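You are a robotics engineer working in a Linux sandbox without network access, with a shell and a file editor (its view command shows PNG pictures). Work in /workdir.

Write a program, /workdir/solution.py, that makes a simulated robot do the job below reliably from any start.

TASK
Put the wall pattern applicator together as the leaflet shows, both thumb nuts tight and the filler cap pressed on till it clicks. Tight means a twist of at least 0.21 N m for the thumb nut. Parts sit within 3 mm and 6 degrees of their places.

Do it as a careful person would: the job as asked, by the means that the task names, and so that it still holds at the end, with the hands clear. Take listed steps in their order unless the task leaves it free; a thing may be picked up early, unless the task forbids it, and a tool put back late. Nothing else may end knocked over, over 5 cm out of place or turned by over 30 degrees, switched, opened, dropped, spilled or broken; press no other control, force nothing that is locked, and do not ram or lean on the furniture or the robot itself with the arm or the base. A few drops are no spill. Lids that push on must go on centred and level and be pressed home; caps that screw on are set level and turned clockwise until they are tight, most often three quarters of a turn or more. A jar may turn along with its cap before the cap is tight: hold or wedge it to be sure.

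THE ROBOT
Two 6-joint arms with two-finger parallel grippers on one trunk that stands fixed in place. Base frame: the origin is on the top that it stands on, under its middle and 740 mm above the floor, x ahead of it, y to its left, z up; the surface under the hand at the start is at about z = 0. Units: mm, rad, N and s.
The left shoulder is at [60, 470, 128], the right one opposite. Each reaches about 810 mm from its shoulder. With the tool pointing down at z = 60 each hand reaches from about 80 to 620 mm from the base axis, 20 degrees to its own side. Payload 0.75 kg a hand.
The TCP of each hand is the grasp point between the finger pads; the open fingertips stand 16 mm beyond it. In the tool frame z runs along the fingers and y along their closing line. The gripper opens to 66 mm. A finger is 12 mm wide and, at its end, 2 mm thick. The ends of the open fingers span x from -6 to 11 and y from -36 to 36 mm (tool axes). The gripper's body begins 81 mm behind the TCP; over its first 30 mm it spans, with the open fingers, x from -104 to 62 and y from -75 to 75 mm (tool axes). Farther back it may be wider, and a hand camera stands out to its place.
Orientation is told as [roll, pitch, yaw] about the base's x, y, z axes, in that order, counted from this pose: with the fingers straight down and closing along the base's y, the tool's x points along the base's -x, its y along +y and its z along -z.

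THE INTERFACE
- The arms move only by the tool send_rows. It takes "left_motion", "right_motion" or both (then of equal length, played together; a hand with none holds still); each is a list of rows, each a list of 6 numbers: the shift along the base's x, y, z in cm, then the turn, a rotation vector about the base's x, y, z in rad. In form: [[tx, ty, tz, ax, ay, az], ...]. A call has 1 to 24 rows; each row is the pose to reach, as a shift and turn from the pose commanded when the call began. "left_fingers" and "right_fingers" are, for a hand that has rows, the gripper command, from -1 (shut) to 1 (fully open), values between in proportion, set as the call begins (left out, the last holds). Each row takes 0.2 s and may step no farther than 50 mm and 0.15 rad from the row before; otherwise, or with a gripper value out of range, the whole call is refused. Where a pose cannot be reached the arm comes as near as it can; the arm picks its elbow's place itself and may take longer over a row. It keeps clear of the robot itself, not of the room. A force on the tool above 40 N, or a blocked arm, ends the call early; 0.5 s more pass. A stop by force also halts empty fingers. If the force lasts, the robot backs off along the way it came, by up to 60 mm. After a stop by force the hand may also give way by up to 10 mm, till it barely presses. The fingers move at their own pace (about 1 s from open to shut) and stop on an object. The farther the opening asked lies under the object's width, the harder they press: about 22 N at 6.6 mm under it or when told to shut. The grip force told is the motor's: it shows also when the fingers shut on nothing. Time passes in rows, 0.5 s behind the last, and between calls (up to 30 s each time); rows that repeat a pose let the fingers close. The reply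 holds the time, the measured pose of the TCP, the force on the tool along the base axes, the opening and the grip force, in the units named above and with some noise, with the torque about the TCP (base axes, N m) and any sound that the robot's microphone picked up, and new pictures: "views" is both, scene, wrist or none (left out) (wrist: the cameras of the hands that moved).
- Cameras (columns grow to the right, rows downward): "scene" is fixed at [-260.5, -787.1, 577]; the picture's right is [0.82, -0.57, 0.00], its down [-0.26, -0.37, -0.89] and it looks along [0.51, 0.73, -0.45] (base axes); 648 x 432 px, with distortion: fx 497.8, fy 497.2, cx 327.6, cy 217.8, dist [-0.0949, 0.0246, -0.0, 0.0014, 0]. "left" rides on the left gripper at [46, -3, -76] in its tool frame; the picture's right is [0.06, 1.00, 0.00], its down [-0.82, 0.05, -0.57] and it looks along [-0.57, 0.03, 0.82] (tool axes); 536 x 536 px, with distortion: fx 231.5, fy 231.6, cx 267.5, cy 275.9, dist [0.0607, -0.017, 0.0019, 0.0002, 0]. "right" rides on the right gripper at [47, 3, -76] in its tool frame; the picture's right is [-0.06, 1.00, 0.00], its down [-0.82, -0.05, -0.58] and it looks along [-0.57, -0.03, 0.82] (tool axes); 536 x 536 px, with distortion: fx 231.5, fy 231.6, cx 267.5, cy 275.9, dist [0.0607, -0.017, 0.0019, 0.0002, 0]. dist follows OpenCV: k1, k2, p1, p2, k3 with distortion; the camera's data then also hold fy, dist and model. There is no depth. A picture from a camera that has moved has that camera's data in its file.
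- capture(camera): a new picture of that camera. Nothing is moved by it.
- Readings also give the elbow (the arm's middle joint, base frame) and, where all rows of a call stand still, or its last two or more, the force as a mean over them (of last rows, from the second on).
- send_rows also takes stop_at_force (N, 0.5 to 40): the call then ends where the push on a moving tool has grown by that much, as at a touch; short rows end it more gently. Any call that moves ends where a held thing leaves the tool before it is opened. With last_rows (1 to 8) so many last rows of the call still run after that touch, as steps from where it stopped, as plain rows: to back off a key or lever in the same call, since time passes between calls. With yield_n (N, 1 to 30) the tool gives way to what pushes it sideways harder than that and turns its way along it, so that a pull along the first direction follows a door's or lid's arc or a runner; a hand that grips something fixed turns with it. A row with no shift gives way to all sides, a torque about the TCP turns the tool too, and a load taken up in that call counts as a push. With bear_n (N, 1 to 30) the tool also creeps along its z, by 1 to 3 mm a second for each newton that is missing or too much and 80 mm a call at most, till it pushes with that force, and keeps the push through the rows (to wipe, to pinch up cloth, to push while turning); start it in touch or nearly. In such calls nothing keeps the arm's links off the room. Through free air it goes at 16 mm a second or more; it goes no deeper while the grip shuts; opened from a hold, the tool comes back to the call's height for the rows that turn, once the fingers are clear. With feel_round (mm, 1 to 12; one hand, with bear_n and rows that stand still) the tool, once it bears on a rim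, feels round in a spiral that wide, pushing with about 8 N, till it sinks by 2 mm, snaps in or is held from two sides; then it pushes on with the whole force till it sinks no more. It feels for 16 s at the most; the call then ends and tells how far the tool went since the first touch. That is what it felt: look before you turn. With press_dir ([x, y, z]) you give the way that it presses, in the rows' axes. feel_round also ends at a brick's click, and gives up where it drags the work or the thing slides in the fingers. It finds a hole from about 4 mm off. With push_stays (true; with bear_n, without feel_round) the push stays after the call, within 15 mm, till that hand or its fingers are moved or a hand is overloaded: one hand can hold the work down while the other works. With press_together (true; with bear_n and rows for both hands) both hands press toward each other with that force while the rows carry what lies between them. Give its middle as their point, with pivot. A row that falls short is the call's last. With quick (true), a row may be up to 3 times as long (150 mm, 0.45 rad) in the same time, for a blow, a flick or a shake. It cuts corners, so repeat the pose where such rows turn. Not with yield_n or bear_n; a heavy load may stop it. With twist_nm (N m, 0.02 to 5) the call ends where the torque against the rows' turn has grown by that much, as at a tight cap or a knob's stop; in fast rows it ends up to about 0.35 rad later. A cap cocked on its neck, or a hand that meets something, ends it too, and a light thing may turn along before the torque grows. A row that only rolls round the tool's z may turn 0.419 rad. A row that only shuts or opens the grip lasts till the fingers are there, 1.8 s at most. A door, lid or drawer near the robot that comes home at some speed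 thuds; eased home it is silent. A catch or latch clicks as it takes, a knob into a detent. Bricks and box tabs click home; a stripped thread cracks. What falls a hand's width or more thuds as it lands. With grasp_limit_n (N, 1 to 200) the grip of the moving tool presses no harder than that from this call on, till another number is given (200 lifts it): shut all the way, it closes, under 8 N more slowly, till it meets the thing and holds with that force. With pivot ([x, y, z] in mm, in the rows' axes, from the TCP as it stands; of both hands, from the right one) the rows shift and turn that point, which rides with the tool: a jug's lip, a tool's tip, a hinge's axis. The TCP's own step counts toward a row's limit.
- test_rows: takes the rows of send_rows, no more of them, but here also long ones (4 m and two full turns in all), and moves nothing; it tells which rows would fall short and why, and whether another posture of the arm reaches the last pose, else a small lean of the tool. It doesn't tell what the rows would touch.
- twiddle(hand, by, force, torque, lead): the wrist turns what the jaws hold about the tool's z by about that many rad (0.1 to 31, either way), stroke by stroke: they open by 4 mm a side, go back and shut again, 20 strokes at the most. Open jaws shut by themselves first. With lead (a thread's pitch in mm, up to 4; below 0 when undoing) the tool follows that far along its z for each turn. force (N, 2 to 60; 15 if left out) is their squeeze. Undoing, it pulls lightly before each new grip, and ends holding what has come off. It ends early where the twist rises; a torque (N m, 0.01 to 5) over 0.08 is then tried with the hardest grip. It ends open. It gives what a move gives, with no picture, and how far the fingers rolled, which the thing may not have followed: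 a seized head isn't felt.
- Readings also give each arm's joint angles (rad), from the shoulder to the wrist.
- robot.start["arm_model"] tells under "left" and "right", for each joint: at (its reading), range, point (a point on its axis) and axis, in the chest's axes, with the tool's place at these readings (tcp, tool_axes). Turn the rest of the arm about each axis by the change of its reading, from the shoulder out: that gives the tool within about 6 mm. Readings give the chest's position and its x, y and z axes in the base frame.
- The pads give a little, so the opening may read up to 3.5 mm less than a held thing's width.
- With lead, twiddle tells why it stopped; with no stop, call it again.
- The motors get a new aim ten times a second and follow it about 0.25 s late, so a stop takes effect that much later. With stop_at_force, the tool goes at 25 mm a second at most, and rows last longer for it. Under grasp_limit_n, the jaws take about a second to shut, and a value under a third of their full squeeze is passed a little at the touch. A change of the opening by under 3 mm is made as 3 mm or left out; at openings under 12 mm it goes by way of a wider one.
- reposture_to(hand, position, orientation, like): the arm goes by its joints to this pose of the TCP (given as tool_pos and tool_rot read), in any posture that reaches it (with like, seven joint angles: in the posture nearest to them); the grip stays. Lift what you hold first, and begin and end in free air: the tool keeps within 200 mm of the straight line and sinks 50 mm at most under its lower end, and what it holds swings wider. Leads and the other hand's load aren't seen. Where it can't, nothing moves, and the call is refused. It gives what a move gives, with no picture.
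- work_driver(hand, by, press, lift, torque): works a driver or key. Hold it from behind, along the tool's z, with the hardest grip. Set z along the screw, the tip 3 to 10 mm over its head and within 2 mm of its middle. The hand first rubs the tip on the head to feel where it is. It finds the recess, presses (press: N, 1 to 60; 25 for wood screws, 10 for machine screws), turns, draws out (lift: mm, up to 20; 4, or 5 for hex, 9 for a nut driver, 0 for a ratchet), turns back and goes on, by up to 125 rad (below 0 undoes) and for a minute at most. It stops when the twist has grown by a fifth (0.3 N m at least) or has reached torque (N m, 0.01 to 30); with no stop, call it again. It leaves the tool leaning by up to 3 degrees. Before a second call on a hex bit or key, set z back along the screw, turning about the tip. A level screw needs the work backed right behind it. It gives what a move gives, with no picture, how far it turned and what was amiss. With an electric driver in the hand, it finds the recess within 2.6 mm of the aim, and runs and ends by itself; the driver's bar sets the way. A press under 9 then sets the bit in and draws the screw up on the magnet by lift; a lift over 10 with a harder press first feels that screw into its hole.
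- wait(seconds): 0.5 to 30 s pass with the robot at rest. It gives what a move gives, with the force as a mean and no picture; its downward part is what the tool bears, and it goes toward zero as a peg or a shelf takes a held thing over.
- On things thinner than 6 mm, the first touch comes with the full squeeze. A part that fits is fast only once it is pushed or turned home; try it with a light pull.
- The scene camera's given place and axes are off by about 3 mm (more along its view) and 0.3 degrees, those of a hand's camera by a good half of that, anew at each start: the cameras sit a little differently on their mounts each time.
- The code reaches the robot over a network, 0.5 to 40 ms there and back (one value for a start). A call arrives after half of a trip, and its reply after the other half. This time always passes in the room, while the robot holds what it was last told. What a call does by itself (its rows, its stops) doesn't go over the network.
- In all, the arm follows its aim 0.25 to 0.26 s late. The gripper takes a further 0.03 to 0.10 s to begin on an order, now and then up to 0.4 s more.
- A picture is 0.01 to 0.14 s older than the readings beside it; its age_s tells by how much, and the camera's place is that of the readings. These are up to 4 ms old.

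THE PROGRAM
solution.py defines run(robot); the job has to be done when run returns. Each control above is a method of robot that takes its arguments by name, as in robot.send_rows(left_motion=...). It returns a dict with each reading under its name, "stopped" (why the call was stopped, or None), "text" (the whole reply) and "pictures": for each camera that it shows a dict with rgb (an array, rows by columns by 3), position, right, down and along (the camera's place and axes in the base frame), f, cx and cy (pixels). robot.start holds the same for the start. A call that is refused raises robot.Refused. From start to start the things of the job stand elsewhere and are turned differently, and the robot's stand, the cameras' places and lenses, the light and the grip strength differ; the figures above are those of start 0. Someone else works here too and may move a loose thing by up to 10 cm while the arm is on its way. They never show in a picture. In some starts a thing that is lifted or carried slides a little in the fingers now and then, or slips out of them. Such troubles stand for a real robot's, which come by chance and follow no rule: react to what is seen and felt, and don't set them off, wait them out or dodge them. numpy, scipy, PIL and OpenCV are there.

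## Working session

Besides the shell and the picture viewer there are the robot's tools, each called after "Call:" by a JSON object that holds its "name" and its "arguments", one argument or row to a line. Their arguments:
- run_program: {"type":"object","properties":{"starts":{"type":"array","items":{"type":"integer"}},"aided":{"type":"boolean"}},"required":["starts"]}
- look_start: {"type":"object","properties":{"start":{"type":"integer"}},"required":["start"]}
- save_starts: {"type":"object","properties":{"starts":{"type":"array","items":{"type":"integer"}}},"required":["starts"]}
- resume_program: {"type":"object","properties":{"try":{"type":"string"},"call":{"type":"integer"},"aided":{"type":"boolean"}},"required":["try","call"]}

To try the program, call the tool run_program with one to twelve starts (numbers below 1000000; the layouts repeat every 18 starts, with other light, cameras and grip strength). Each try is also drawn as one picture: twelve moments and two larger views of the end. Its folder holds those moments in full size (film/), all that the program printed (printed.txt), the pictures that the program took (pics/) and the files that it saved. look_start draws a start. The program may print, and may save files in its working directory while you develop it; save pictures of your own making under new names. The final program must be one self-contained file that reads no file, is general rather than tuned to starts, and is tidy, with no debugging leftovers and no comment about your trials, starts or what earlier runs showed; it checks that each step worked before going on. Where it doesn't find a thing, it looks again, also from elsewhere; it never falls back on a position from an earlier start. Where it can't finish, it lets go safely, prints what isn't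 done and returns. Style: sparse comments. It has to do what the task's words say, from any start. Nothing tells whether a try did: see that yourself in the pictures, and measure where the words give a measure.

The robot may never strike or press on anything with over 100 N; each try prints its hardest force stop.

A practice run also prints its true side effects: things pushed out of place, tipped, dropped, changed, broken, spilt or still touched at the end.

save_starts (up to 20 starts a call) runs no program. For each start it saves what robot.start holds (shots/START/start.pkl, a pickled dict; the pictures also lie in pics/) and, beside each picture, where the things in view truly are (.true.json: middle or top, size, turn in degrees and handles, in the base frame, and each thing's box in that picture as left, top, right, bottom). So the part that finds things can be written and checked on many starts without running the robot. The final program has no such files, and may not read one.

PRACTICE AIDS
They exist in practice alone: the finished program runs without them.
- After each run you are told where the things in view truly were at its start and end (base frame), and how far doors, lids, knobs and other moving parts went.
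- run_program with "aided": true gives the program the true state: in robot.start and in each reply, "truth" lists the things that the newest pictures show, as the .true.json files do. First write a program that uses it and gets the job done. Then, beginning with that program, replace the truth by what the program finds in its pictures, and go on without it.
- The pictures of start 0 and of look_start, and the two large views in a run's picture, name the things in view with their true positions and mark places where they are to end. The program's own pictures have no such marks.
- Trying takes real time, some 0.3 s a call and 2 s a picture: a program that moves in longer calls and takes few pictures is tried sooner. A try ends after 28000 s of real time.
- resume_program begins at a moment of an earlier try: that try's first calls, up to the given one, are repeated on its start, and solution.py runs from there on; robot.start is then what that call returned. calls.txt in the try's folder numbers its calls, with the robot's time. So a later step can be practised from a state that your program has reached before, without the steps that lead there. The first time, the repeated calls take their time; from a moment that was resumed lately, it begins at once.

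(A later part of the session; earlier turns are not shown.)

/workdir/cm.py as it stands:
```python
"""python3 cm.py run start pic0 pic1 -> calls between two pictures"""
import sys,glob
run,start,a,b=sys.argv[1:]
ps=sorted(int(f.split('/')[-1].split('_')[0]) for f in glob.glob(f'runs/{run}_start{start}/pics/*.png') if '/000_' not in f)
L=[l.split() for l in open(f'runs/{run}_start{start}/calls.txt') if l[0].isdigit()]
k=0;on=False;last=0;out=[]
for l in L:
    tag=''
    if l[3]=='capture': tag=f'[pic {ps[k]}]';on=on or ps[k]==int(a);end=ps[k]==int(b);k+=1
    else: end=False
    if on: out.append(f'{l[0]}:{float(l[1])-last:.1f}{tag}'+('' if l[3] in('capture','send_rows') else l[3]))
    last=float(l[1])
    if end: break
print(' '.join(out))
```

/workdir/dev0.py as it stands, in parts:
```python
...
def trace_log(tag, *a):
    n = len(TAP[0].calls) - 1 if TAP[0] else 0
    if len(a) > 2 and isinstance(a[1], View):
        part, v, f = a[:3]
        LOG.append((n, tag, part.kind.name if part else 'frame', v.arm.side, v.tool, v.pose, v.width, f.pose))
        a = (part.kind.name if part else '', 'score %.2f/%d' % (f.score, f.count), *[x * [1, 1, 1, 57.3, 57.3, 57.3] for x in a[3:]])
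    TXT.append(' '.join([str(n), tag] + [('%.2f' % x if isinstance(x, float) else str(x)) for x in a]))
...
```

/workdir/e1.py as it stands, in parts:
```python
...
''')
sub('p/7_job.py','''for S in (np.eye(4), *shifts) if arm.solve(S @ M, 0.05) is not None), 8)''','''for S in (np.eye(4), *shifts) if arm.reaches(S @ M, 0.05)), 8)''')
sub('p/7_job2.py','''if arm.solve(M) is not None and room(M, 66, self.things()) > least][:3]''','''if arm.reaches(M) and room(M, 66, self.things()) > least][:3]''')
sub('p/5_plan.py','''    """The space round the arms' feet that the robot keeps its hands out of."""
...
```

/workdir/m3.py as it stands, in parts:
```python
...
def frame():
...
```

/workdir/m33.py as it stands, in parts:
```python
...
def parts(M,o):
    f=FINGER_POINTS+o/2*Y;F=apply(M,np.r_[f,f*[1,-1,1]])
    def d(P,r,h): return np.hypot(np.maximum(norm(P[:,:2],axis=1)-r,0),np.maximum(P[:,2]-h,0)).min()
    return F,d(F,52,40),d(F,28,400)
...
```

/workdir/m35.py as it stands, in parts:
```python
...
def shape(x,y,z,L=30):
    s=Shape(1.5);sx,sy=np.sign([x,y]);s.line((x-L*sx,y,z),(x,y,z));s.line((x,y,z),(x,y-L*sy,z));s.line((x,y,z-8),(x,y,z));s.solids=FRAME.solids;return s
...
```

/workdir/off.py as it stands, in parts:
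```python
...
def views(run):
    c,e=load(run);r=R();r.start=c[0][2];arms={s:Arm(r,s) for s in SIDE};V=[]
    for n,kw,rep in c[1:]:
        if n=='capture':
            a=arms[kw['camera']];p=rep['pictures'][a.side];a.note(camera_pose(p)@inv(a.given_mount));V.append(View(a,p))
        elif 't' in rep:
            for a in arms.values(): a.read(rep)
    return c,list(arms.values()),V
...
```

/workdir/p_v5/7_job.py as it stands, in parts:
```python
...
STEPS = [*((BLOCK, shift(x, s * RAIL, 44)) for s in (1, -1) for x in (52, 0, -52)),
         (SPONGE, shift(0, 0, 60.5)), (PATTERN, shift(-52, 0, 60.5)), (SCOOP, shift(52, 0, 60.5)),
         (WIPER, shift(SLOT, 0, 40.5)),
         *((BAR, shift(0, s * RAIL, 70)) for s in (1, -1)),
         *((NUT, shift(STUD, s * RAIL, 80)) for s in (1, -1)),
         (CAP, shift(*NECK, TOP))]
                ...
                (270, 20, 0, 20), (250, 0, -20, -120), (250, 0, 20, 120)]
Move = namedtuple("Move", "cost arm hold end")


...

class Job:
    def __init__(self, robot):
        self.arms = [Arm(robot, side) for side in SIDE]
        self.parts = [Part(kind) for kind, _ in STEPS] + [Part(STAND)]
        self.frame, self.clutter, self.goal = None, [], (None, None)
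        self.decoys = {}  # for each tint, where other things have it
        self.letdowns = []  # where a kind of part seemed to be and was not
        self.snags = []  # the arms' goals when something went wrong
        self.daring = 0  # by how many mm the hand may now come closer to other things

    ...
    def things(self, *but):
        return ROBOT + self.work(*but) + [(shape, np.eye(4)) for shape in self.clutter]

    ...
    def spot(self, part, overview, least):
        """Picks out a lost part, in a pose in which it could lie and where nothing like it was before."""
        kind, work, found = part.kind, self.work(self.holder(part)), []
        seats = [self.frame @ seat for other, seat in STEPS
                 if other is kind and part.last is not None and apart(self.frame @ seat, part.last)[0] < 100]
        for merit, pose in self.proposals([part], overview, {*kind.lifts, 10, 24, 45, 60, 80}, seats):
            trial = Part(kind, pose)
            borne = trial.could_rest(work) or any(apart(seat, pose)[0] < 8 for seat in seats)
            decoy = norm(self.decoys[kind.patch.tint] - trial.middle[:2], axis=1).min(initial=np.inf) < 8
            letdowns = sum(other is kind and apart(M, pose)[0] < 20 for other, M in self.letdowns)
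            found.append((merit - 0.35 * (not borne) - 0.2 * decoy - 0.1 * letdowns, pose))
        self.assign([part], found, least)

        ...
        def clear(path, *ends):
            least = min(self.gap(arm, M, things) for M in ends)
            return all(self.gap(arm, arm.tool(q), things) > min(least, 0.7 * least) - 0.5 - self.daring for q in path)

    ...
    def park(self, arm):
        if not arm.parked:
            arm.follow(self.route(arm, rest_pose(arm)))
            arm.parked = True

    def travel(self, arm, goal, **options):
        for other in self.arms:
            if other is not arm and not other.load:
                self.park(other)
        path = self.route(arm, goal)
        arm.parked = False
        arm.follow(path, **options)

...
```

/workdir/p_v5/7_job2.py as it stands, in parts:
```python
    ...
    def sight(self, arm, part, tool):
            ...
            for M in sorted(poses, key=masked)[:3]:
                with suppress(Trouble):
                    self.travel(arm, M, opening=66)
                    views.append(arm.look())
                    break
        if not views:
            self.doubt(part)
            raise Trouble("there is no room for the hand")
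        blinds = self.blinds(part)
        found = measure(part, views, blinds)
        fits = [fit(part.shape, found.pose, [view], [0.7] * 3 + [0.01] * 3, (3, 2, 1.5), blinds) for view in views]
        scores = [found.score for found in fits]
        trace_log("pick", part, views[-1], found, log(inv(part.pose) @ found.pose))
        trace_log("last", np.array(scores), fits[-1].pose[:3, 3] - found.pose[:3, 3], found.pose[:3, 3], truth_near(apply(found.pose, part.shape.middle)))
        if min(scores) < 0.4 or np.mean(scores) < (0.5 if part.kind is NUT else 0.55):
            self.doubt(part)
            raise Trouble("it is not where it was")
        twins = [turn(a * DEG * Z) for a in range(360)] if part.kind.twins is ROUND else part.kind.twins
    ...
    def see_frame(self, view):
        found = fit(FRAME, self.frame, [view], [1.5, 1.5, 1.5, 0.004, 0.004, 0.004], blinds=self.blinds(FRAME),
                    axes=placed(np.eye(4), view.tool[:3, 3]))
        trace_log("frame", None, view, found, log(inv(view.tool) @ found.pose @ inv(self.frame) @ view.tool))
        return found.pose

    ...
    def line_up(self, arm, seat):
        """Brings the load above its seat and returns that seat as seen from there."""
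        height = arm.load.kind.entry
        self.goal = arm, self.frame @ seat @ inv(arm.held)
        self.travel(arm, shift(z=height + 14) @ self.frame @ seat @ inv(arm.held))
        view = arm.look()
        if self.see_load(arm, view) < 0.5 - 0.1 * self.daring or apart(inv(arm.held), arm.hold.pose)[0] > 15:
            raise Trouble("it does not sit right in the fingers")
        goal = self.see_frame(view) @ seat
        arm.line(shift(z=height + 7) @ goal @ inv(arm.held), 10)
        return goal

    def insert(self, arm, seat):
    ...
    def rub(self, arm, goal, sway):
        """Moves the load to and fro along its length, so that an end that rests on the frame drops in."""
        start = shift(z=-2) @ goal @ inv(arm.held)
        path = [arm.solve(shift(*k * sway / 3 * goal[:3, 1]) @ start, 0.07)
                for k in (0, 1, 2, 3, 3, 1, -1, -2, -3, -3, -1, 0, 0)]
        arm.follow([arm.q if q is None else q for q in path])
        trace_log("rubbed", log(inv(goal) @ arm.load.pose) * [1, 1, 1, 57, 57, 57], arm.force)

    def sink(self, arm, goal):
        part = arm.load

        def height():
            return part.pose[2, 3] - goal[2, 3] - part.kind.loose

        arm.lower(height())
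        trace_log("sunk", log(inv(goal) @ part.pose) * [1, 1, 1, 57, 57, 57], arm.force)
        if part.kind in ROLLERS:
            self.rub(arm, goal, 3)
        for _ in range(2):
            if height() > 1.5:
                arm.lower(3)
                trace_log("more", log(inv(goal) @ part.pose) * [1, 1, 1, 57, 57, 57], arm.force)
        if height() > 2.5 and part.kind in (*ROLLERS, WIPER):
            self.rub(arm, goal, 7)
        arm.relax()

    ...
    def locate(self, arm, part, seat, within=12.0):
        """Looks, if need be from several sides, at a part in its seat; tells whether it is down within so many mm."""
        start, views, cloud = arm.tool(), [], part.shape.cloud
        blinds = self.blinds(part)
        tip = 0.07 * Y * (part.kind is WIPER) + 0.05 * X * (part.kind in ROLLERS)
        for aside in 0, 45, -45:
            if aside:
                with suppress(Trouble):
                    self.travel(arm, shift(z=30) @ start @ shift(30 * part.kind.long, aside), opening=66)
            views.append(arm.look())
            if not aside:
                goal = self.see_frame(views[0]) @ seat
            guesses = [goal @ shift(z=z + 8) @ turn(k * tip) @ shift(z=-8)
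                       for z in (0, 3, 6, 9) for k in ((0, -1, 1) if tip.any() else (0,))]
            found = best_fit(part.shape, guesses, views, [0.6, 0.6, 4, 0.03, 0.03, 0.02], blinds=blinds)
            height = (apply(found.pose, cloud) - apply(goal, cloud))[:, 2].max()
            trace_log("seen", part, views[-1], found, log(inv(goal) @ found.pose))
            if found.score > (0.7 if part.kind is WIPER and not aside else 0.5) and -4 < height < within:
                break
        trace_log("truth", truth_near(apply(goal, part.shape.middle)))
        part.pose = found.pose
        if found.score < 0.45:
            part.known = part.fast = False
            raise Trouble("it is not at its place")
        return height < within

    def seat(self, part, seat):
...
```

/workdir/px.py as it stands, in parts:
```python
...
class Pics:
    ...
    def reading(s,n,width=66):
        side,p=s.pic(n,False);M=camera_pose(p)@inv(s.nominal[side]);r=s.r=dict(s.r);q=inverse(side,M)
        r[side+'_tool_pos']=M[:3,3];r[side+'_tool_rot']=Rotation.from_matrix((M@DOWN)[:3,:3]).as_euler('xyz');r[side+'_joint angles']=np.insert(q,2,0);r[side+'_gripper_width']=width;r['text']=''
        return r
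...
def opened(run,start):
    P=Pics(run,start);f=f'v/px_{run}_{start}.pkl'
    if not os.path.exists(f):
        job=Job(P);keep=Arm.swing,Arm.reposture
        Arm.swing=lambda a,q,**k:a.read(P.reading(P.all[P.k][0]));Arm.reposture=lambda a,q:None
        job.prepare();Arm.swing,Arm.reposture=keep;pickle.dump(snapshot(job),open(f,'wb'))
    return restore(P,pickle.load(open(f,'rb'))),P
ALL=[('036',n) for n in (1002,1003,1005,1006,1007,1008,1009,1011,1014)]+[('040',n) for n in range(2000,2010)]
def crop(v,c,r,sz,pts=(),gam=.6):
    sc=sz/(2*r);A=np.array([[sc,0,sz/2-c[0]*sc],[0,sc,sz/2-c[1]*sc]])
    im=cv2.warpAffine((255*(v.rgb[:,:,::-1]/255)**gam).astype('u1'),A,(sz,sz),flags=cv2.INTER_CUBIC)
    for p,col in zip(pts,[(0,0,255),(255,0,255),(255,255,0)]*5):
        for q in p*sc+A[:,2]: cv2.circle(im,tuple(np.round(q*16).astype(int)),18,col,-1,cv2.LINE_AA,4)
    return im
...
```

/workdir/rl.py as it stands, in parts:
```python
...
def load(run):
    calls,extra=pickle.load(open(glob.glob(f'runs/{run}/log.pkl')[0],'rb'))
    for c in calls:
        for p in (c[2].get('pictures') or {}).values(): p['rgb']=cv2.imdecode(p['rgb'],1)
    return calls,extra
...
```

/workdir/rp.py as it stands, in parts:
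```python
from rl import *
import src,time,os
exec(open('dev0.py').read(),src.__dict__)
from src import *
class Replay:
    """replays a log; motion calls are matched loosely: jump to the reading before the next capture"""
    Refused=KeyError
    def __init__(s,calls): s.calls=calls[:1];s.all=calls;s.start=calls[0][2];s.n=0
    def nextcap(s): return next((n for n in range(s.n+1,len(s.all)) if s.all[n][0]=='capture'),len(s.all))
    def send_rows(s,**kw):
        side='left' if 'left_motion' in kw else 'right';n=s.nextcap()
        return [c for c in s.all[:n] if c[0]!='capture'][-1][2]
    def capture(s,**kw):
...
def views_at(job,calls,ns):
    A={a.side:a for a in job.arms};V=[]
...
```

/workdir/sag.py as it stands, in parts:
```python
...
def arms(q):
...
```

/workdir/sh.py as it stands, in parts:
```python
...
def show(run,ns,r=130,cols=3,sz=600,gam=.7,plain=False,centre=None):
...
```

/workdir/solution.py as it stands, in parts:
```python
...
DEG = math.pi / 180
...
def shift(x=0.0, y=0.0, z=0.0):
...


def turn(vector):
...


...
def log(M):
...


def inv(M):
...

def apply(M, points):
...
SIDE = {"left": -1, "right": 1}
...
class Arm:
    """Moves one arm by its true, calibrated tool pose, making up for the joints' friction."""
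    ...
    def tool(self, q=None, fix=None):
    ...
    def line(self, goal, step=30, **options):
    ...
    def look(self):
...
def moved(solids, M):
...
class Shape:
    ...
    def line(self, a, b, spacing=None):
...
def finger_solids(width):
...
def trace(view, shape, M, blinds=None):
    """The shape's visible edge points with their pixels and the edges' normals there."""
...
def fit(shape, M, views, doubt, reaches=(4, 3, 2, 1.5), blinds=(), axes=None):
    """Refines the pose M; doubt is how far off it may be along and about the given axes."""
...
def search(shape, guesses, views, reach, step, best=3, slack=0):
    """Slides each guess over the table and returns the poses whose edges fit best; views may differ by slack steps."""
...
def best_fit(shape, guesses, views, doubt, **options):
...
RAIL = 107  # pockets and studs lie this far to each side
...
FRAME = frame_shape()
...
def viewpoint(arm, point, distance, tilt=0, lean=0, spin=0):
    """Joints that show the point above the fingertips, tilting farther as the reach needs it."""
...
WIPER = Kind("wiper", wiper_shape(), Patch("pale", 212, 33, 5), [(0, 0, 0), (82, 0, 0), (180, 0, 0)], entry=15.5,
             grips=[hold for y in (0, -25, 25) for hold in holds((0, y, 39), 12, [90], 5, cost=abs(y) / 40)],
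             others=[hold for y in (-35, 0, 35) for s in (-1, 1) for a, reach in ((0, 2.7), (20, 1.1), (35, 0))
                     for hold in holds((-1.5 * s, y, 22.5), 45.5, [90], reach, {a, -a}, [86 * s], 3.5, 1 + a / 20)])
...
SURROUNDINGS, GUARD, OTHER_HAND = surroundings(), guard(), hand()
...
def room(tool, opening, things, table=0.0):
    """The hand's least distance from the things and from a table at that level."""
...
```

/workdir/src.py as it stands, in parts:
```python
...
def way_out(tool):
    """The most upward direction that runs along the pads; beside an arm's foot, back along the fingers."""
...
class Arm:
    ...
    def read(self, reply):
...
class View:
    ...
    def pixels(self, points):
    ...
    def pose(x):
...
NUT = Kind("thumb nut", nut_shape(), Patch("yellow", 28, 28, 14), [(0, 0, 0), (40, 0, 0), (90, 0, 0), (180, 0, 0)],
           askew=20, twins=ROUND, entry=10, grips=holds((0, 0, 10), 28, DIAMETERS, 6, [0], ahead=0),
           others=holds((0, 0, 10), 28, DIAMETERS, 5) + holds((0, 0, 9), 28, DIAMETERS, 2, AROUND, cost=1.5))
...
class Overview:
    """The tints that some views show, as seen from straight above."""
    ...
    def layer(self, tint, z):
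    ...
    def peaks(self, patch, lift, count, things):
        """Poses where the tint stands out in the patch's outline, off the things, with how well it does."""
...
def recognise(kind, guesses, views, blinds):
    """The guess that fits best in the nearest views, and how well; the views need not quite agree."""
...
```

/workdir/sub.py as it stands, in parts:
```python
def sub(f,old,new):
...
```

```bash
cd /workdir && python3 - <<'EOF'
from sub import sub
sub('p/7_job.py','''Move = namedtuple("Move", "cost arm hold end")
''','''SIDE_VIEWS = [(280, 25, 35, 45), (280, 40, 25, 60), (320, 30, 30, 45), (360, 30, 25, 45)]
Move = namedtuple("Move", "cost arm hold end")
''')
sub('p/7_job.py','''class Job:
    def __init__(self, robot):''','''def misfits(kind):
    """Poses, in its seat's axes, of a wiper that is off lengthwise: one end lies on the frame, the other hangs."""
    ways = [(off, 4.3) for off in (1, 4.5, 8)] + list(itertools.product((11, 16), (5, 9, 13)))
    return [shift(0, s * RAIL, kind.entry) @ turn(s * pitch * DEG * X) @ shift(y=s * (off - RAIL))
            for s in (-1, 1) for off, pitch in ways if kind is WIPER]


class Job:
    def __init__(self, robot):''')
sub('p/7_job.py','''        seats = [self.frame @ seat for other, seat in STEPS
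                 if other is kind''','''        seats = [self.frame @ seat @ M for other, seat in STEPS for M in (np.eye(4), *misfits(kind))
                 if other is kind''')
sub('p/7_job2.py','''        goal = self.see_frame(view) @ seat
        arm.line(shift(z=height + 7) @ goal @ inv(arm.held), 10)
        return goal
''','''        frame = self.see_frame(view)
        if arm.load.kind is WIPER:
            self.witness(arm, frame)
        arm.line(shift(z=height + 7) @ frame @ seat @ inv(arm.held), 10)
        return frame @ seat

    def witness(self, arm, frame):
        """Has the other hand measure the load against the frame from the side, where its ends show."""
        other, part = self.arms[arm is self.arms[0]], arm.load
        s, hand = SIDE[other.side], [(OTHER_HAND, arm.tool())]
        for distance, tilt, lean, spin in SIDE_VIEWS:
            q = viewpoint(other, part.middle - 50 * s * Y, distance, tilt, -s * lean, -s * spin)
            if q is None or room(other.tool(q), 66, self.things() + hand) < 30:
                continue
            self.travel(other, other.tool(q), opening=66)
            view, blinds = other.look(), moved(finger_solids(arm.width), arm.tool())
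            seen = fit(FRAME, search(FRAME, [frame], [view], 10, 1)[0], [view], [4, 4, 3, 0.006, 0.006, 0.006],
                       blinds=blinds + self.blinds(FRAME))
            guess = seen.pose @ inv(frame) @ part.pose
            guesses = [guess @ shift(0, y, z) for y in range(-18, 19, 3) for z in (-2, 2)]
            found = best_fit(part.shape, guesses, [view], [0.3, 3, 2, 0.03, 0.005, 0.003],
                             blinds=blinds + self.blinds(part), axes=guess @ shift(z=39))
            trace_log("side", None, view, seen, log(inv(frame) @ seen.pose))
            trace_log("witness", part, view, found, log(inv(guess) @ found.pose))
            if min(seen.score, found.score) > 0.45:
                arm.held = arm.held @ inv(guess) @ found.pose
                break
        self.park(other)
''')
sub('p/7_job2.py','''        if part.kind in ROLLERS:
            self.rub(arm, goal, 3)
''','''        if part.kind in (*ROLLERS, WIPER):
            self.rub(arm, goal, 5 if part.kind is WIPER else 3)
''')
sub('p/7_job2.py','''        if height() > 2.5 and part.kind in (*ROLLERS, WIPER):
            self.rub(arm, goal, 7)''','''        if height() > 2.5 and part.kind in ROLLERS:
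            self.rub(arm, goal, 7)''')
sub('p/7_job2.py','''            guesses = [goal @ shift(z=z + 8) @ turn(k * tip) @ shift(z=-8)
                       for z in (0, 3, 6, 9) for k in ((0, -1, 1) if tip.any() else (0,))]
            found = best_fit(part.shape, guesses, views, [0.6, 0.6, 4, 0.03, 0.03, 0.02], blinds=blinds)
            height = (apply(found.pose, cloud) - apply(goal, cloud))[:, 2].max()
            trace_log("seen", part, views[-1], found, log(inv(goal) @ found.pose))
            if found.score > (0.7 if part.kind is WIPER and not aside else 0.5) and -4 < height < within:
                break
''','''            if not aside and part.kind is WIPER:  # seen on edge, it hardly shows whether it is level
                continue
            guesses = [goal @ M @ shift(z=8) @ turn(k * tip) @ shift(z=-8) for M in berths
                       for k in ((0, -1, 1) if tip.any() else (0,))]
            found = best_fit(part.shape, guesses, views, [0.6, play, 4, 0.03, 0.03, 0.02], blinds=blinds)
            rise = (apply(found.pose, cloud) - apply(goal, cloud))[:, 2]
            down = rise.max() < within and np.ptp(rise) < 8
            trace_log("seen", part, views[-1], found, log(inv(goal) @ found.pose))
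            if found.score > 0.5 and down and rise.max() > -4:
                break
''')
sub('p/7_job2.py','''        blinds = self.blinds(part)
        tip = 0.07''','''        blinds, play = self.blinds(part), 2 if part.kind is WIPER else 0.6
        berths = [shift(z=z) for z in (0, 3, 6, 9)] + misfits(part.kind)
        tip = 0.07''')
sub('p/7_job2.py','''        return height < within
''','''        return down
''')
EOF
python3 build.py dev0.py dev1.py >/dev/null; cp final_v2.py solution.py
cat > w4.py <<'EOF'
from px import *
seat=STEPS[9][1];ims=[]
for start,ns in (2001,(636,639)),(2004,(520,522,524)):
    job,P=opened('040',start)
    for p,(k,s) in zip(job.parts[:9],STEPS): p.pose,p.known,p.seated=job.frame@s,True,True
    part=job.parts[9];part.pose=job.frame@seat
    V=[P.view(job,n,18 if n==ns[0] else 66) for n in ns];it=iter(V+V[-1:]);arm=V[0].arm
    Arm.look=lambda a:next(it);Job.travel=lambda *a,**k:None;src.TXT.clear();t=time.time()
    try: print(job.locate(arm,part,seat,6))
    except Trouble as e: print(e)
    print('\n'.join(src.TXT),time.time()-t,part.middle)
    for v in V[1:]: ims.append(crop(v,(268,220),230,600,[trace(v,WIPER.shape,part.pose,job.blinds(part))[1]]))
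cv2.imwrite('v/a.png',np.hstack(ims))
EOF
python3 w4.py 2>&1 | tail -20
```

```text
False
0 frame  score 0.93/87 [-0.52  0.93  0.48 -0.03 -0.06  0.07]
0 seen wiper score 0.73/290 [  0.29 -15.38  -6.6  -13.25  -0.64   0.08]
0 seen wiper score 0.70/464 [  0.32 -15.39  -6.65 -13.24  -0.69   0.08]
0 truth None 5.682650804519653 [348.68  71.71  55.1 ]
False
0 frame  score 0.94/88 [-1.29  0.72  0.82  0.08 -0.2   0.09]
0 seen wiper score 0.58/306 [-0.71  7.96 10.63  3.83  0.81  0.26]
0 seen wiper score 0.65/500 [-0.2   8.6   7.65  4.75 -1.3   0.03]
0 truth None 6.209052562713623 [348.57  30.45  70.14]
```

View /workdir/v/a.png

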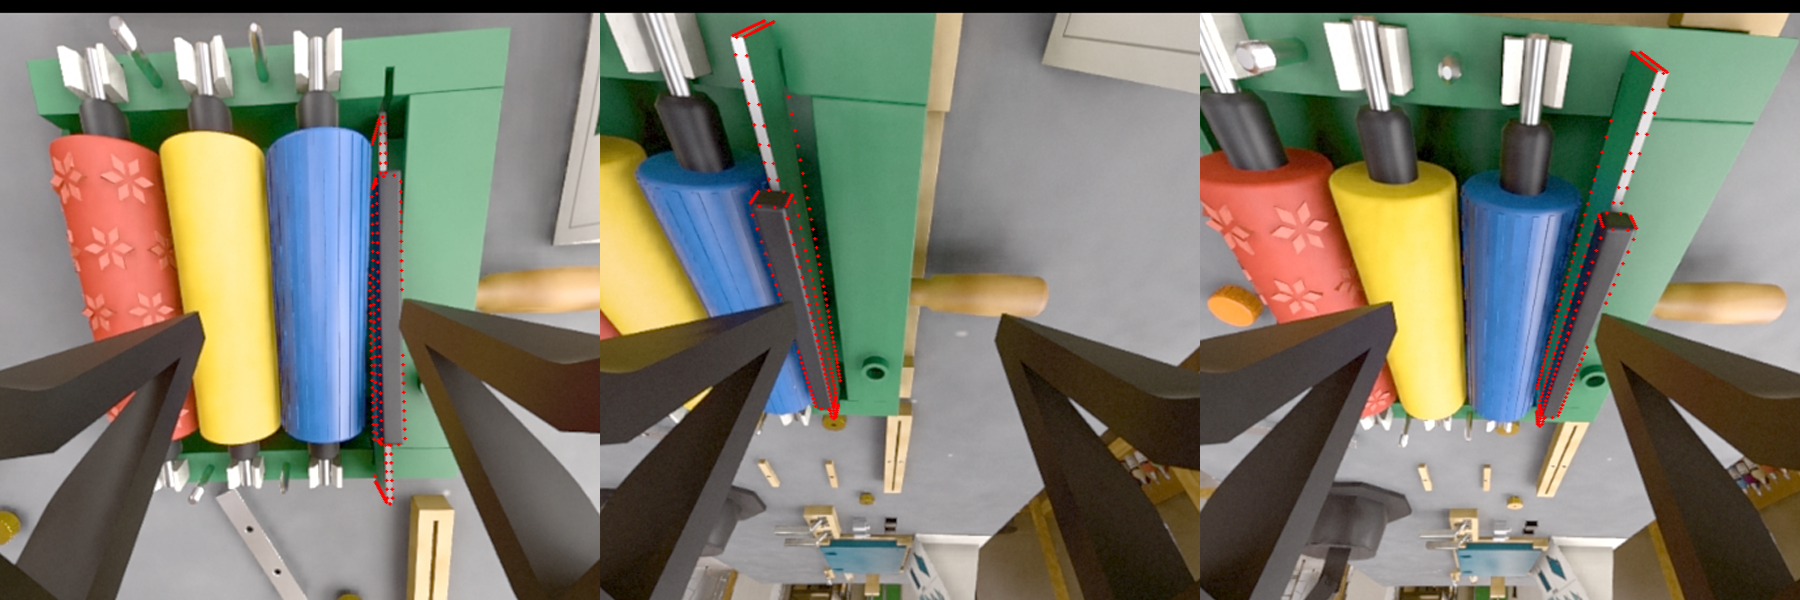

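```bash
cd /workdir; cat runs/040_start2008/printed.txt | head -5; ls runs/040_start2008/pics | grep png | sort -n | awk -F_ '$1>600 && $1<790' | tr '\n' ' '; echo; python3 cm.py 040 2008 706 760 2>&1 | cut -c1-900
```

```text
Trying the bearing block again: it is not where it was
Trying the thumb nut again: it slipped out of the fingers
Trying the thumb nut again: it is nowhere to be seen
Trying the thumb nut again: it is nowhere to be seen
Trying the thumb nut again: it is nowhere to be seen
609_left.png 611_left.png 622_left.png 673_left.png 678_right.png 680_right.png 694_right.png 703_right.png 705_right.png 720_right.png 740_right.png 742_right.png 745_right.png 750_left.png 752_left.png 754_left.png 756_left.png 758_left.png 760_left.png 762_left.png 764_left.png 766_left.png 769_right.png 771_right.png 773_right.png 775_right.png 777_right.png 779_right.png 781_right.png 783_right.png 785_right.png 789_right.png 
```

```bash
cd /workdir && python3 cm.py 040 2008 703 745; python3 cm.py 040 2008 622 673; cat > w5.py <<'EOF'
from px import *
job,P=opened('040',2008);ims=[]
print(job.frame[:3,3],[apply(job.frame@s,(0,0,8)) for k,s in STEPS[12:14]])
for n,w in (609,66),(611,66),(622,27),(703,66),(705,66),(720,27),(740,66),(742,66),(745,66),(673,40):
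    v=P.view(job,n,w);T=inv(job.frame)@v.tool;print(n,v.arm.side,T[:3,3].round(1),T[:3,2].round(3),v.q.round(2))
    c=v.pixels(apply(v.tool,(0,0,12))) if w<60 else v.pixels(np.array([300,-7,78.])) if n>730 else np.array([268,200])
    im=crop(v,c,70 if w<60 or n>730 else 130,400);cv2.putText(im,str(n),(5,20),0,.6,(0,255,255),2);ims.append(im)
cv2.imwrite('v/a.png',np.vstack([np.hstack(ims[:5]),np.hstack(ims[5:])]))
EOF
python3 w5.py
```

```text
648:0.0[pic 703] 649:1.6 650:0.0[pic 705] 651:2.2 652:1.4 653:1.3 654:2.5 655:2.5 656:2.6 657:2.5 658:1.9 659:1.3 660:1.3 661:1.2 662:1.5 663:3.6 664:0.0[pic 720] 665:1.4 666:2.5 667:2.5 668:1.7 669:1.4 670:1.3 671:2.5 672:2.5 673:2.6 674:2.5 675:2.5 676:2.5 677:1.7 678:1.4 679:7.1 680:0.7 681:0.9 682:1.8 683:1.8 684:0.0[pic 740] 685:4.5 686:0.1[pic 742] 687:5.3 688:2.4 689:0.0[pic 745]
570:0.0[pic 622] 571:1.5 572:2.6 573:2.5 574:2.5 575:2.5 576:1.5 577:1.4 578:1.3 579:1.9 580:0.7 581:1.0 582:3.3 583:0.9 584:4.1 585:0.9 586:3.5 587:1.1 588:3.3 589:0.9 590:3.3 591:1.0 592:4.1 593:0.9 594:3.3 595:1.1 596:4.2 597:0.9 598:3.3 599:1.1 600:4.2 601:1.0 602:3.4 603:0.9 604:7.7 605:1.0 606:3.3 607:0.9 608:7.2 609:0.7 610:0.9 611:1.6 612:2.5 613:2.5 614:2.5 615:0.9 616:15.0twiddle 617:0.7 618:1.6 619:0.0[pic 673]
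[317.46  80.96   0.  ] [array([291.35, 187.93,  88.  ]), array([291.58, -26.07,  88.  ])]
609 left [-192.2 -136.3  101. ] [ 0.   -0.01 -1.  ] [1.44 0.65 1.03 0.03 1.47 0.11]
611 left [-133.1 -120.4   64.8] [-0. -0. -1.] [1.32 0.66 1.13 0.04 1.36 0.  ]
622 left [-25.7 107.1 124.5] [ 0.  0. -1.] [0.87 0.07 1.83 0.03 1.24 0.08]
703 right [-196.1  -39.1  100.2] [-0.  0. -1.] [ 1.44  0.58  1.14  0.02  1.42 -0.14]
705 right [-135.6  -40.7   56.6] [ 0.  0. -1.] [ 1.33  0.66  1.16  0.02  1.33 -0.24]
720 right [ -25.2 -108.7  119.7] [-0. -0. -1.] [1.08 0.52 1.19 0.03 1.45 0.02]
740 right [ -29.8 -120.   239.8] [ 0.04  0.08 -1.  ] [ 1.07  0.41  0.97  0.03  1.69 -0.01]
742 right [ -77.7 -110.5  191.2] [ 0.3   0.03 -0.95] [ 1.29  0.31  1.31 -0.26  1.42  1.47]
745 right [   7.  -148.   192.4] [-0.14  0.27 -0.95] [ 0.86  0.33  1.28  0.31  1.42 -1.5 ]
673 left [-27.5 107.8 131.5] [-0.01  0.   -1.  ] [0.87 0.07 1.82 0.04 1.28 0.88]
```

View /workdir/v/a.png

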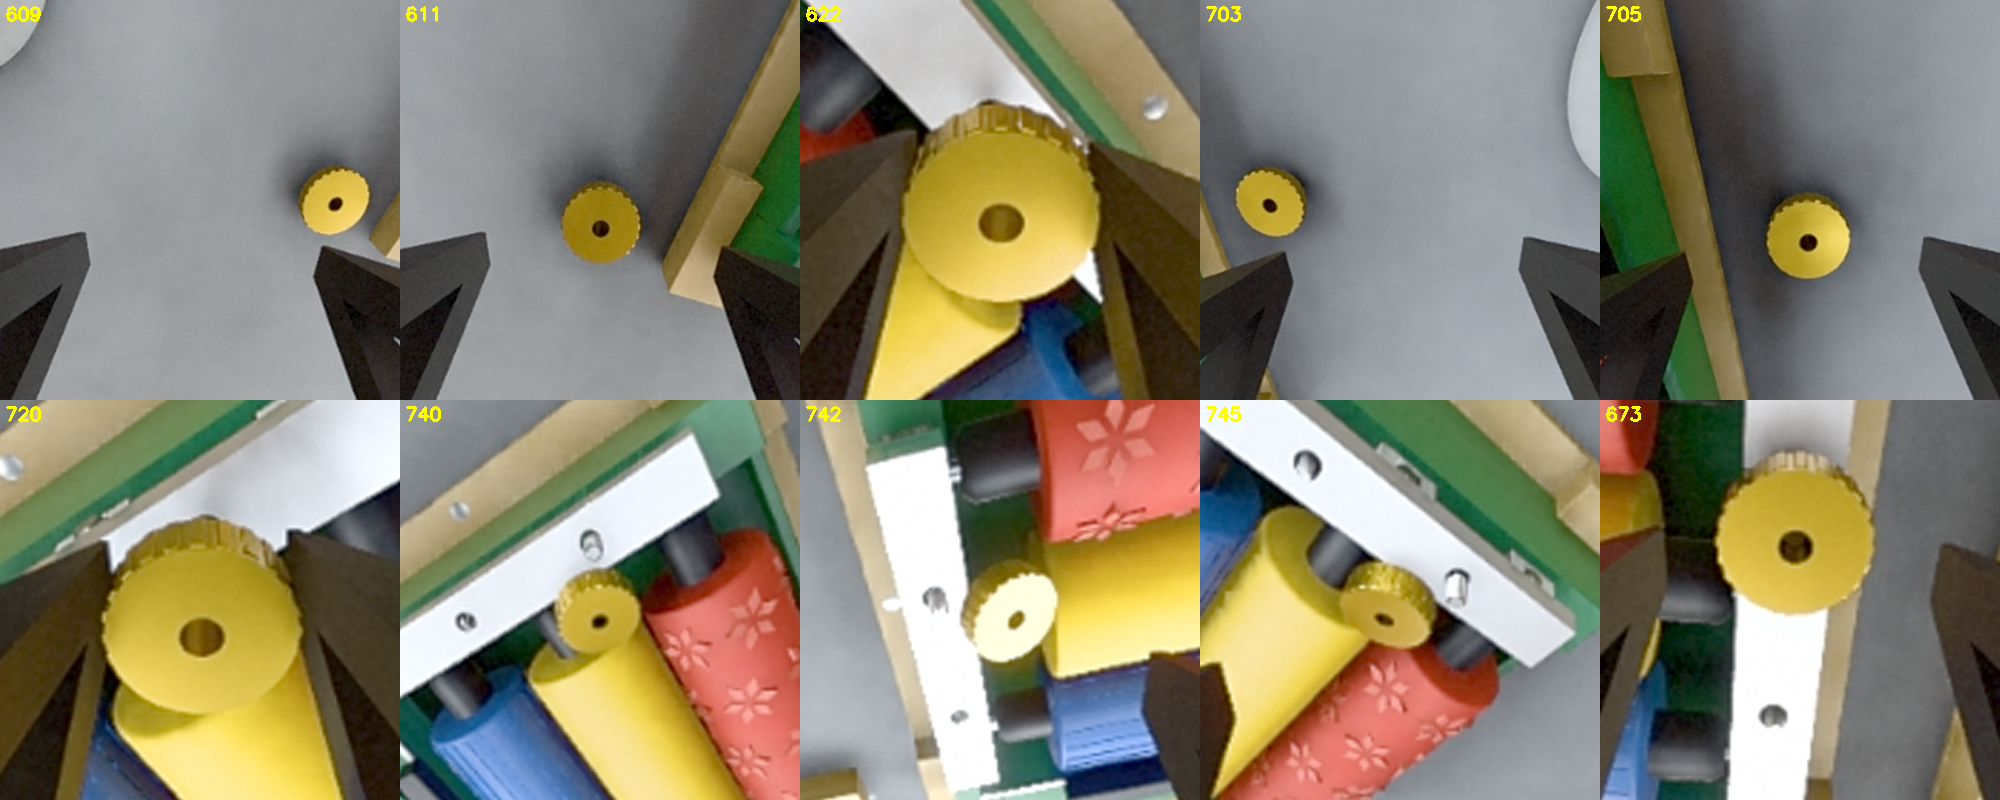

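```bash
cd /workdir && cat > w6.py <<'EOF'
from px import *
ims=[];OUT=[]
for run,start in ALL:
    job,P=opened(run,start)
    for n,side in P.all[32:]:
        a=job.arms[side=='right'];a.read(P.reading(n));T=inv(job.frame)@a.tool();p=T[:3,3]
        if abs(p[0]+26)<6 and abs(abs(p[1])-107)<6 and 112<p[2]<129.5 and T[2,2]<-.995:
            v=P.view(job,n,27.5);g=v.tool@inv(NUT.grips[0].pose)
            across,up=v.tool[:3,1],way_out(v.tool);pads=shift(*apply(v.tool,(2,0,11)));pads[:3,:3]=np.c_[np.cross(across,up),across,up]
            G=[pads@shift(x,0,z)@turn(k*.1*Y)@inv(pads)@g for x in(-4,-2,0,2,4) for z in(-4,-2,0,2,4,6) for k in(-1,0,1)]
            f=best_fit(NUT.shape,G,[v],[2,.5,2,.01,.08,.006],axes=pads,blinds=[])
            f0=fit(NUT.shape,g,[v],[0.4, 0.2, 0.4, 0.006, 0.015, 0.006], (3, 2, 1.5),axes=pads,blinds=[])
            d=log(inv(pads)@f.pose@inv(g)@pads)*[1,1,1,57,57,57];d0=log(inv(pads)@f0.pose@inv(g)@pads)*[1,1,1,57,57,57]
            hub=(inv(pads)@f.pose)[:3,3]-(inv(pads)@g)[:3,3]
            nxt=[m for m,_ in P.all if m>n][0]
            if f.score>.5: print(start,n,side[0],nxt-n,p.round(1),'%.2f/%d'%(f.score,f.count),d[[0,1,2,4]].round(1),'hub',hub.round(1),'| %.2f'%f0.score,d0[[0,2,4]].round(1));OUT.append((run,start,n))
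pickle.dump(OUT,open('v/w6.pkl','wb'))
EOF
timeout 550 python3 w6.py 2>&1 | tail -50
```

```text
1002 644 l 49 [-26.8 107.8 121.6] 0.96/47 [ 1.5  0.  -0.7  3.5] hub [ 0.9  0.  -0.8] | 0.68 [0.9 0.2 0.5]
1002 709 r 55 [ -25.9 -107.9  124.2] 0.85/47 [ 0.4 -0.  -0.4 -0.2] hub [ 0.4 -0.  -0.4] | 0.81 [0.2 0.1 0.1]
1005 679 l 49 [-27.5 107.  124.6] 0.85/47 [ 0.8 -0.  -0.7 -0.4] hub [ 0.9 -0.  -0.7] | 0.77 [0.3 0.1 0. ]
1005 746 r 59 [ -25.6 -111.   122.1] 0.96/47 [ 1.5 -0.1 -0.1 -1.9] hub [ 1.8 -0.1 -0. ] | 0.66 [ 0.9  0.5 -0. ]
1006 609 l 49 [-27.8 107.5 122.7] 0.87/47 [ 0.7 -0.1  0.2  1.1] hub [ 0.5 -0.1  0.2] | 0.70 [ 0.5  0.2 -0.1]
1006 701 l 50 [ -25.9 -106.1  122. ] 0.81/47 [ 0.3 -0.   1.4 -0.2] hub [ 0.3 -0.   1.4] | 0.74 [ 0.7  0.5 -0.1]
1007 563 l 56 [-26.3 107.7 123.2] 0.87/47 [ 1.7  0.2 -0.4  0.2] hub [ 1.7  0.2 -0.4] | 0.81 [1.1 0.6 0.4]
1007 637 r 49 [ -26.6 -108.6  121.6] 0.89/47 [ 0.3 -0.1  0.5  0.9] hub [ 0.1 -0.1  0.5] | 0.79 [ 0.4  0.2 -0. ]
1008 630 l 50 [-25.6 107.6 123.5] 0.91/47 [ 0.6  0.   1.5 -0. ] hub [0.6 0.  1.5] | 0.68 [0.9 0.5 0.1]
1008 725 r 50 [ -28.1 -107.5  122. ] 0.85/47 [ 1.1 -0.1  0.8  0.3] hub [ 1.1 -0.1  0.8] | 0.62 [ 1.   0.6 -0.1]
1009 651 l 53 [-26.1 107.3 122.9] 0.87/47 [-0.   0.   1.4  0.2] hub [-0.   0.   1.3] | 0.66 [ 0.4  0.4 -0.2]
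1009 722 r 69 [ -25.8 -109.2  123.2] 0.79/47 [-0.7 -0.1  0.8  0.2] hub [-0.7 -0.1  0.8] | 0.66 [-0.2 -0.  -0.1]
1011 649 l 49 [-25.4 108.9 123. ] 0.79/47 [ 0.3 -0.   1.4  0.6] hub [0.2 0.  1.3] | 0.68 [ 0.7  0.4 -0.1]
1011 715 r 50 [ -24.9 -107.   122.8] 0.77/47 [-0.5 -0.1  0.4  1.4] hub [-0.7 -0.1  0.4] | 0.74 [-0.2 -0.1  0.1]
1014 626 l 66 [-25.5 107.5 123.5] 0.85/47 [-0.1  0.  -0.1  0.5] hub [-0.2  0.  -0.1] | 0.81 [-0.1 -0.1  0.1]
1014 708 r 57 [ -26.4 -107.8  123.9] 0.96/47 [ 0.2 -0.1  0.2  0.6] hub [ 0.1 -0.1  0.2] | 0.85 [0.3 0.  0.3]
2000 613 l 50 [-24.4 107.5 122.7] 0.83/47 [ 0.9  0.1 -0.6 -0.3] hub [ 1.   0.1 -0.6] | 0.81 [0.4 0.1 0.1]
2000 702 r 50 [ -26.  -106.2  124.5] 0.74/47 [-0.6 -0.   0.3 -0.2] hub [-0.6 -0.   0.3] | 0.72 [-0.3 -0.1 -0. ]
2001 751 l 52 [-25.8 107.5 122.1] 0.89/47 [ 1.3  0.1  2.4 -0.1] hub [1.3 0.1 2.4] | 0.09 [ 0.  0. -0.]
2001 819 r 49 [ -25.4 -106.6  122.4] 0.89/47 [-0.7  0.   1.1 -0.2] hub [-0.7  0.   1.1] | 0.85 [-0.2  0.  -0.1]
2002 560 l 49 [-27.2 108.1 123. ] 0.83/47 [0.7 0.  0.2 0. ] hub [0.7 0.  0.2] | 0.72 [ 0.6  0.2 -0.1]
2002 626 r 52 [ -26.  -107.7  121.6] 0.85/47 [-0.  -0.   3.2  1.6] hub [-0.3 -0.   3.2] | 0.43 [0.9 0.4 0.1]
2003 613 l 48 [-26.1 106.8 121. ] 0.87/47 [1.  0.  0.6 0.1] hub [1.  0.  0.6] | 0.74 [ 0.9  0.6 -0.1]
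2003 678 r 47 [ -26.1 -107.9  122.9] 0.79/47 [ 0.6 -0.  -0.6  0.6] hub [ 0.5 -0.  -0.6] | 0.74 [0.3 0.  0. ]
2005 558 l 48 [-26.8 107.9 122.1] 0.89/47 [ 0.6 -0.   1.3  0.5] hub [ 0.5 -0.   1.3] | 0.72 [ 0.9  0.5 -0.2]
2005 621 r 48 [ -27.1 -106.5  122.9] 0.74/47 [ 0.  -0.1  0.8 -0. ] hub [ 0.  -0.1  0.8] | 0.68 [0.3 0.3 0. ]
2006 688 l 57 [-26.8 109.2 123.9] 0.87/47 [ 1.6  0.3 -0.2 -0. ] hub [ 1.6  0.2 -0.2] | 0.57 [1.  0.5 0. ]
2006 784 r 53 [ -24.7 -109.6  121.9] 0.91/47 [ 0.7  0.  -0.3  0.8] hub [ 0.5 -0.  -0.3] | 0.91 [0.5 0.  0.6]
2007 547 r 49 [-26.4 107.3 129.1] 0.79/47 [ 0.1 -0.   0.5  1.9] hub [-0.2 -0.   0.4] | 0.74 [0.3 0.1 0.1]
2007 612 r 48 [ -26.3 -105.4  123.1] 0.83/47 [-0.7  0.1  1.4  1.3] hub [-0.9  0.1  1.4] | 0.79 [-0.   0.1 -0. ]
2008 622 l 51 [-25.7 107.1 124.5] 0.89/47 [ 0.   0.  -0.4  0.3] hub [-0.   0.  -0.5] | 0.83 [-0.1 -0.2  0.1]
2008 720 r 20 [ -25.2 -108.7  119.7] 0.85/47 [ 2.2  0.  -0.3  0.8] hub [ 2.   0.  -0.4] | 0.60 [1.2 0.7 0.2]
2009 653 l 48 [-26.7 107.3 123.1] 0.83/47 [ 0.5  0.   0.2 -0.1] hub [0.5 0.  0.2] | 0.74 [ 0.4  0.2 -0. ]
2009 719 r 70 [ -25.7 -108.9  120.7] 0.79/48 [-0.8 -0.   0.1  0.4] hub [-0.8 -0.   0.1] | 0.79 [-0.6 -0.2 -0.2]
```

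```bash
cd /workdir && cat runs/040_start2008/printed.txt | sort | uniq -c; cat > w7.py <<'EOF'
from px import *
job,P=opened('040',2008)
for p,(k,s) in zip(job.parts[:13],STEPS): p.pose,p.known,p.seated=job.frame@s,True,True
part=job.parts[13];part.known=False;part.last=shift(z=10)@job.frame@STEPS[13][1]
V=[P.view(job,n,66) for n in (740,742,745)]
if __name__=='__main__':
    ov=Overview(V,part.last[:2,3],(240,240))
    for lift in 0,10,24,45,60,70,80:
        for m,M in ov.peaks(NUT.patch,lift,3,job.things()):
            s,pose=recognise(NUT,[M@st for st in NUT.stances],V,job.blinds())
            print(lift,'%.2f'%m,M[:3,3].round(),'%.2f'%s,apply(pose,NUT.shape.middle).round(),pose[:3,2].round(2))
    cv2.imwrite('v/a.png',cv2.resize(np.hstack([ov.layer('yellow',z) for z in (59,74,84,94)])*255,None,fx=3,fy=3))
EOF
python3 w7.py 2>&1 | tail -30
```

```text
      1 Stopped: it is not where it was. Not done: thumb nut, filler cap
      1 Trying the bearing block again: it is not where it was
      2 Trying the thumb nut again: it is not where it was
      7 Trying the thumb nut again: it is nowhere to be seen
      1 Trying the thumb nut again: it slipped out of the fingers
      1 Trying the thumb nut again: there is no way to hold it
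[ WARN:0@4.228] global loadsave.cpp:1063 imwrite_ Unsupported depth image for selected encoder is fallbacked to CV_8U.
0 0.20 [427. -44.   0.] 0.49 [414. -47.  14.] [ 0.02 -1.   -0.  ]
0 0.19 [ 445. -104.    0.] 0.39 [ 441. -105.    8.] [ 0. -0.  1.]
0 0.17 [355. 202.   0.] 0.00 [355. 202.   8.] [0. 0. 1.]
10 0.25 [ 439. -101.   10.] 0.43 [ 434. -104.   21.] [ 0.63 -0.13  0.77]
10 0.17 [346. 169.  10.] 0.00 [346. 169.  18.] [0. 0. 1.]
10 0.15 [415. -50.  10.] 0.49 [404. -48.  24.] [ 0.02 -1.   -0.  ]
24 0.25 [424. -95.  24.] 0.63 [ 425. -104.   35.] [ 0.63 -0.12  0.77]
24 0.21 [439. -98.  24.] 0.65 [ 445. -105.   35.] [ 0.64 -0.01  0.76]
24 0.17 [418. -47.  24.] 0.45 [419. -49.  38.] [-0.03  1.   -0.  ]
45 0.30 [436. 211.  45.] 0.36 [434. 218.  53.] [-0. -0.  1.]
45 0.29 [517. 172.  45.] 0.69 [515. 169.  56.] [0.64 0.02 0.77]
45 0.23 [343. 172.  45.] 0.00 [343. 172.  53.] [0. 0. 1.]
60 0.43 [298. 211.  60.] 0.00 [298. 211.  68.] [0. 0. 1.]
60 0.35 [427. 184.  60.] 0.43 [430. 190.  71.] [0.1  0.63 0.77]
60 0.30 [502. 157.  60.] 0.55 [500. 152.  71.] [-0.42 -0.49  0.77]
70 0.36 [424. 166.  70.] 0.44 [419. 159.  81.] [-0.03  0.64  0.77]
70 0.30 [295. 205.  70.] 0.00 [295. 205.  78.] [0. 0. 1.]
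70 0.28 [490. 145.  70.] 0.56 [482. 139.  78.] [ 0. -0.  1.]
80 0.43 [421. 148.  80.] 0.50 [418. 157.  91.] [-0.02  0.64  0.77]
80 0.34 [481. 136.  80.] 0.58 [480. 132.  94.] [-0.88 -0.47 -0.  ]
80 0.31 [397. 175.  80.] 0.34 [397. 178.  88.] [-0. -0.  1.]
```

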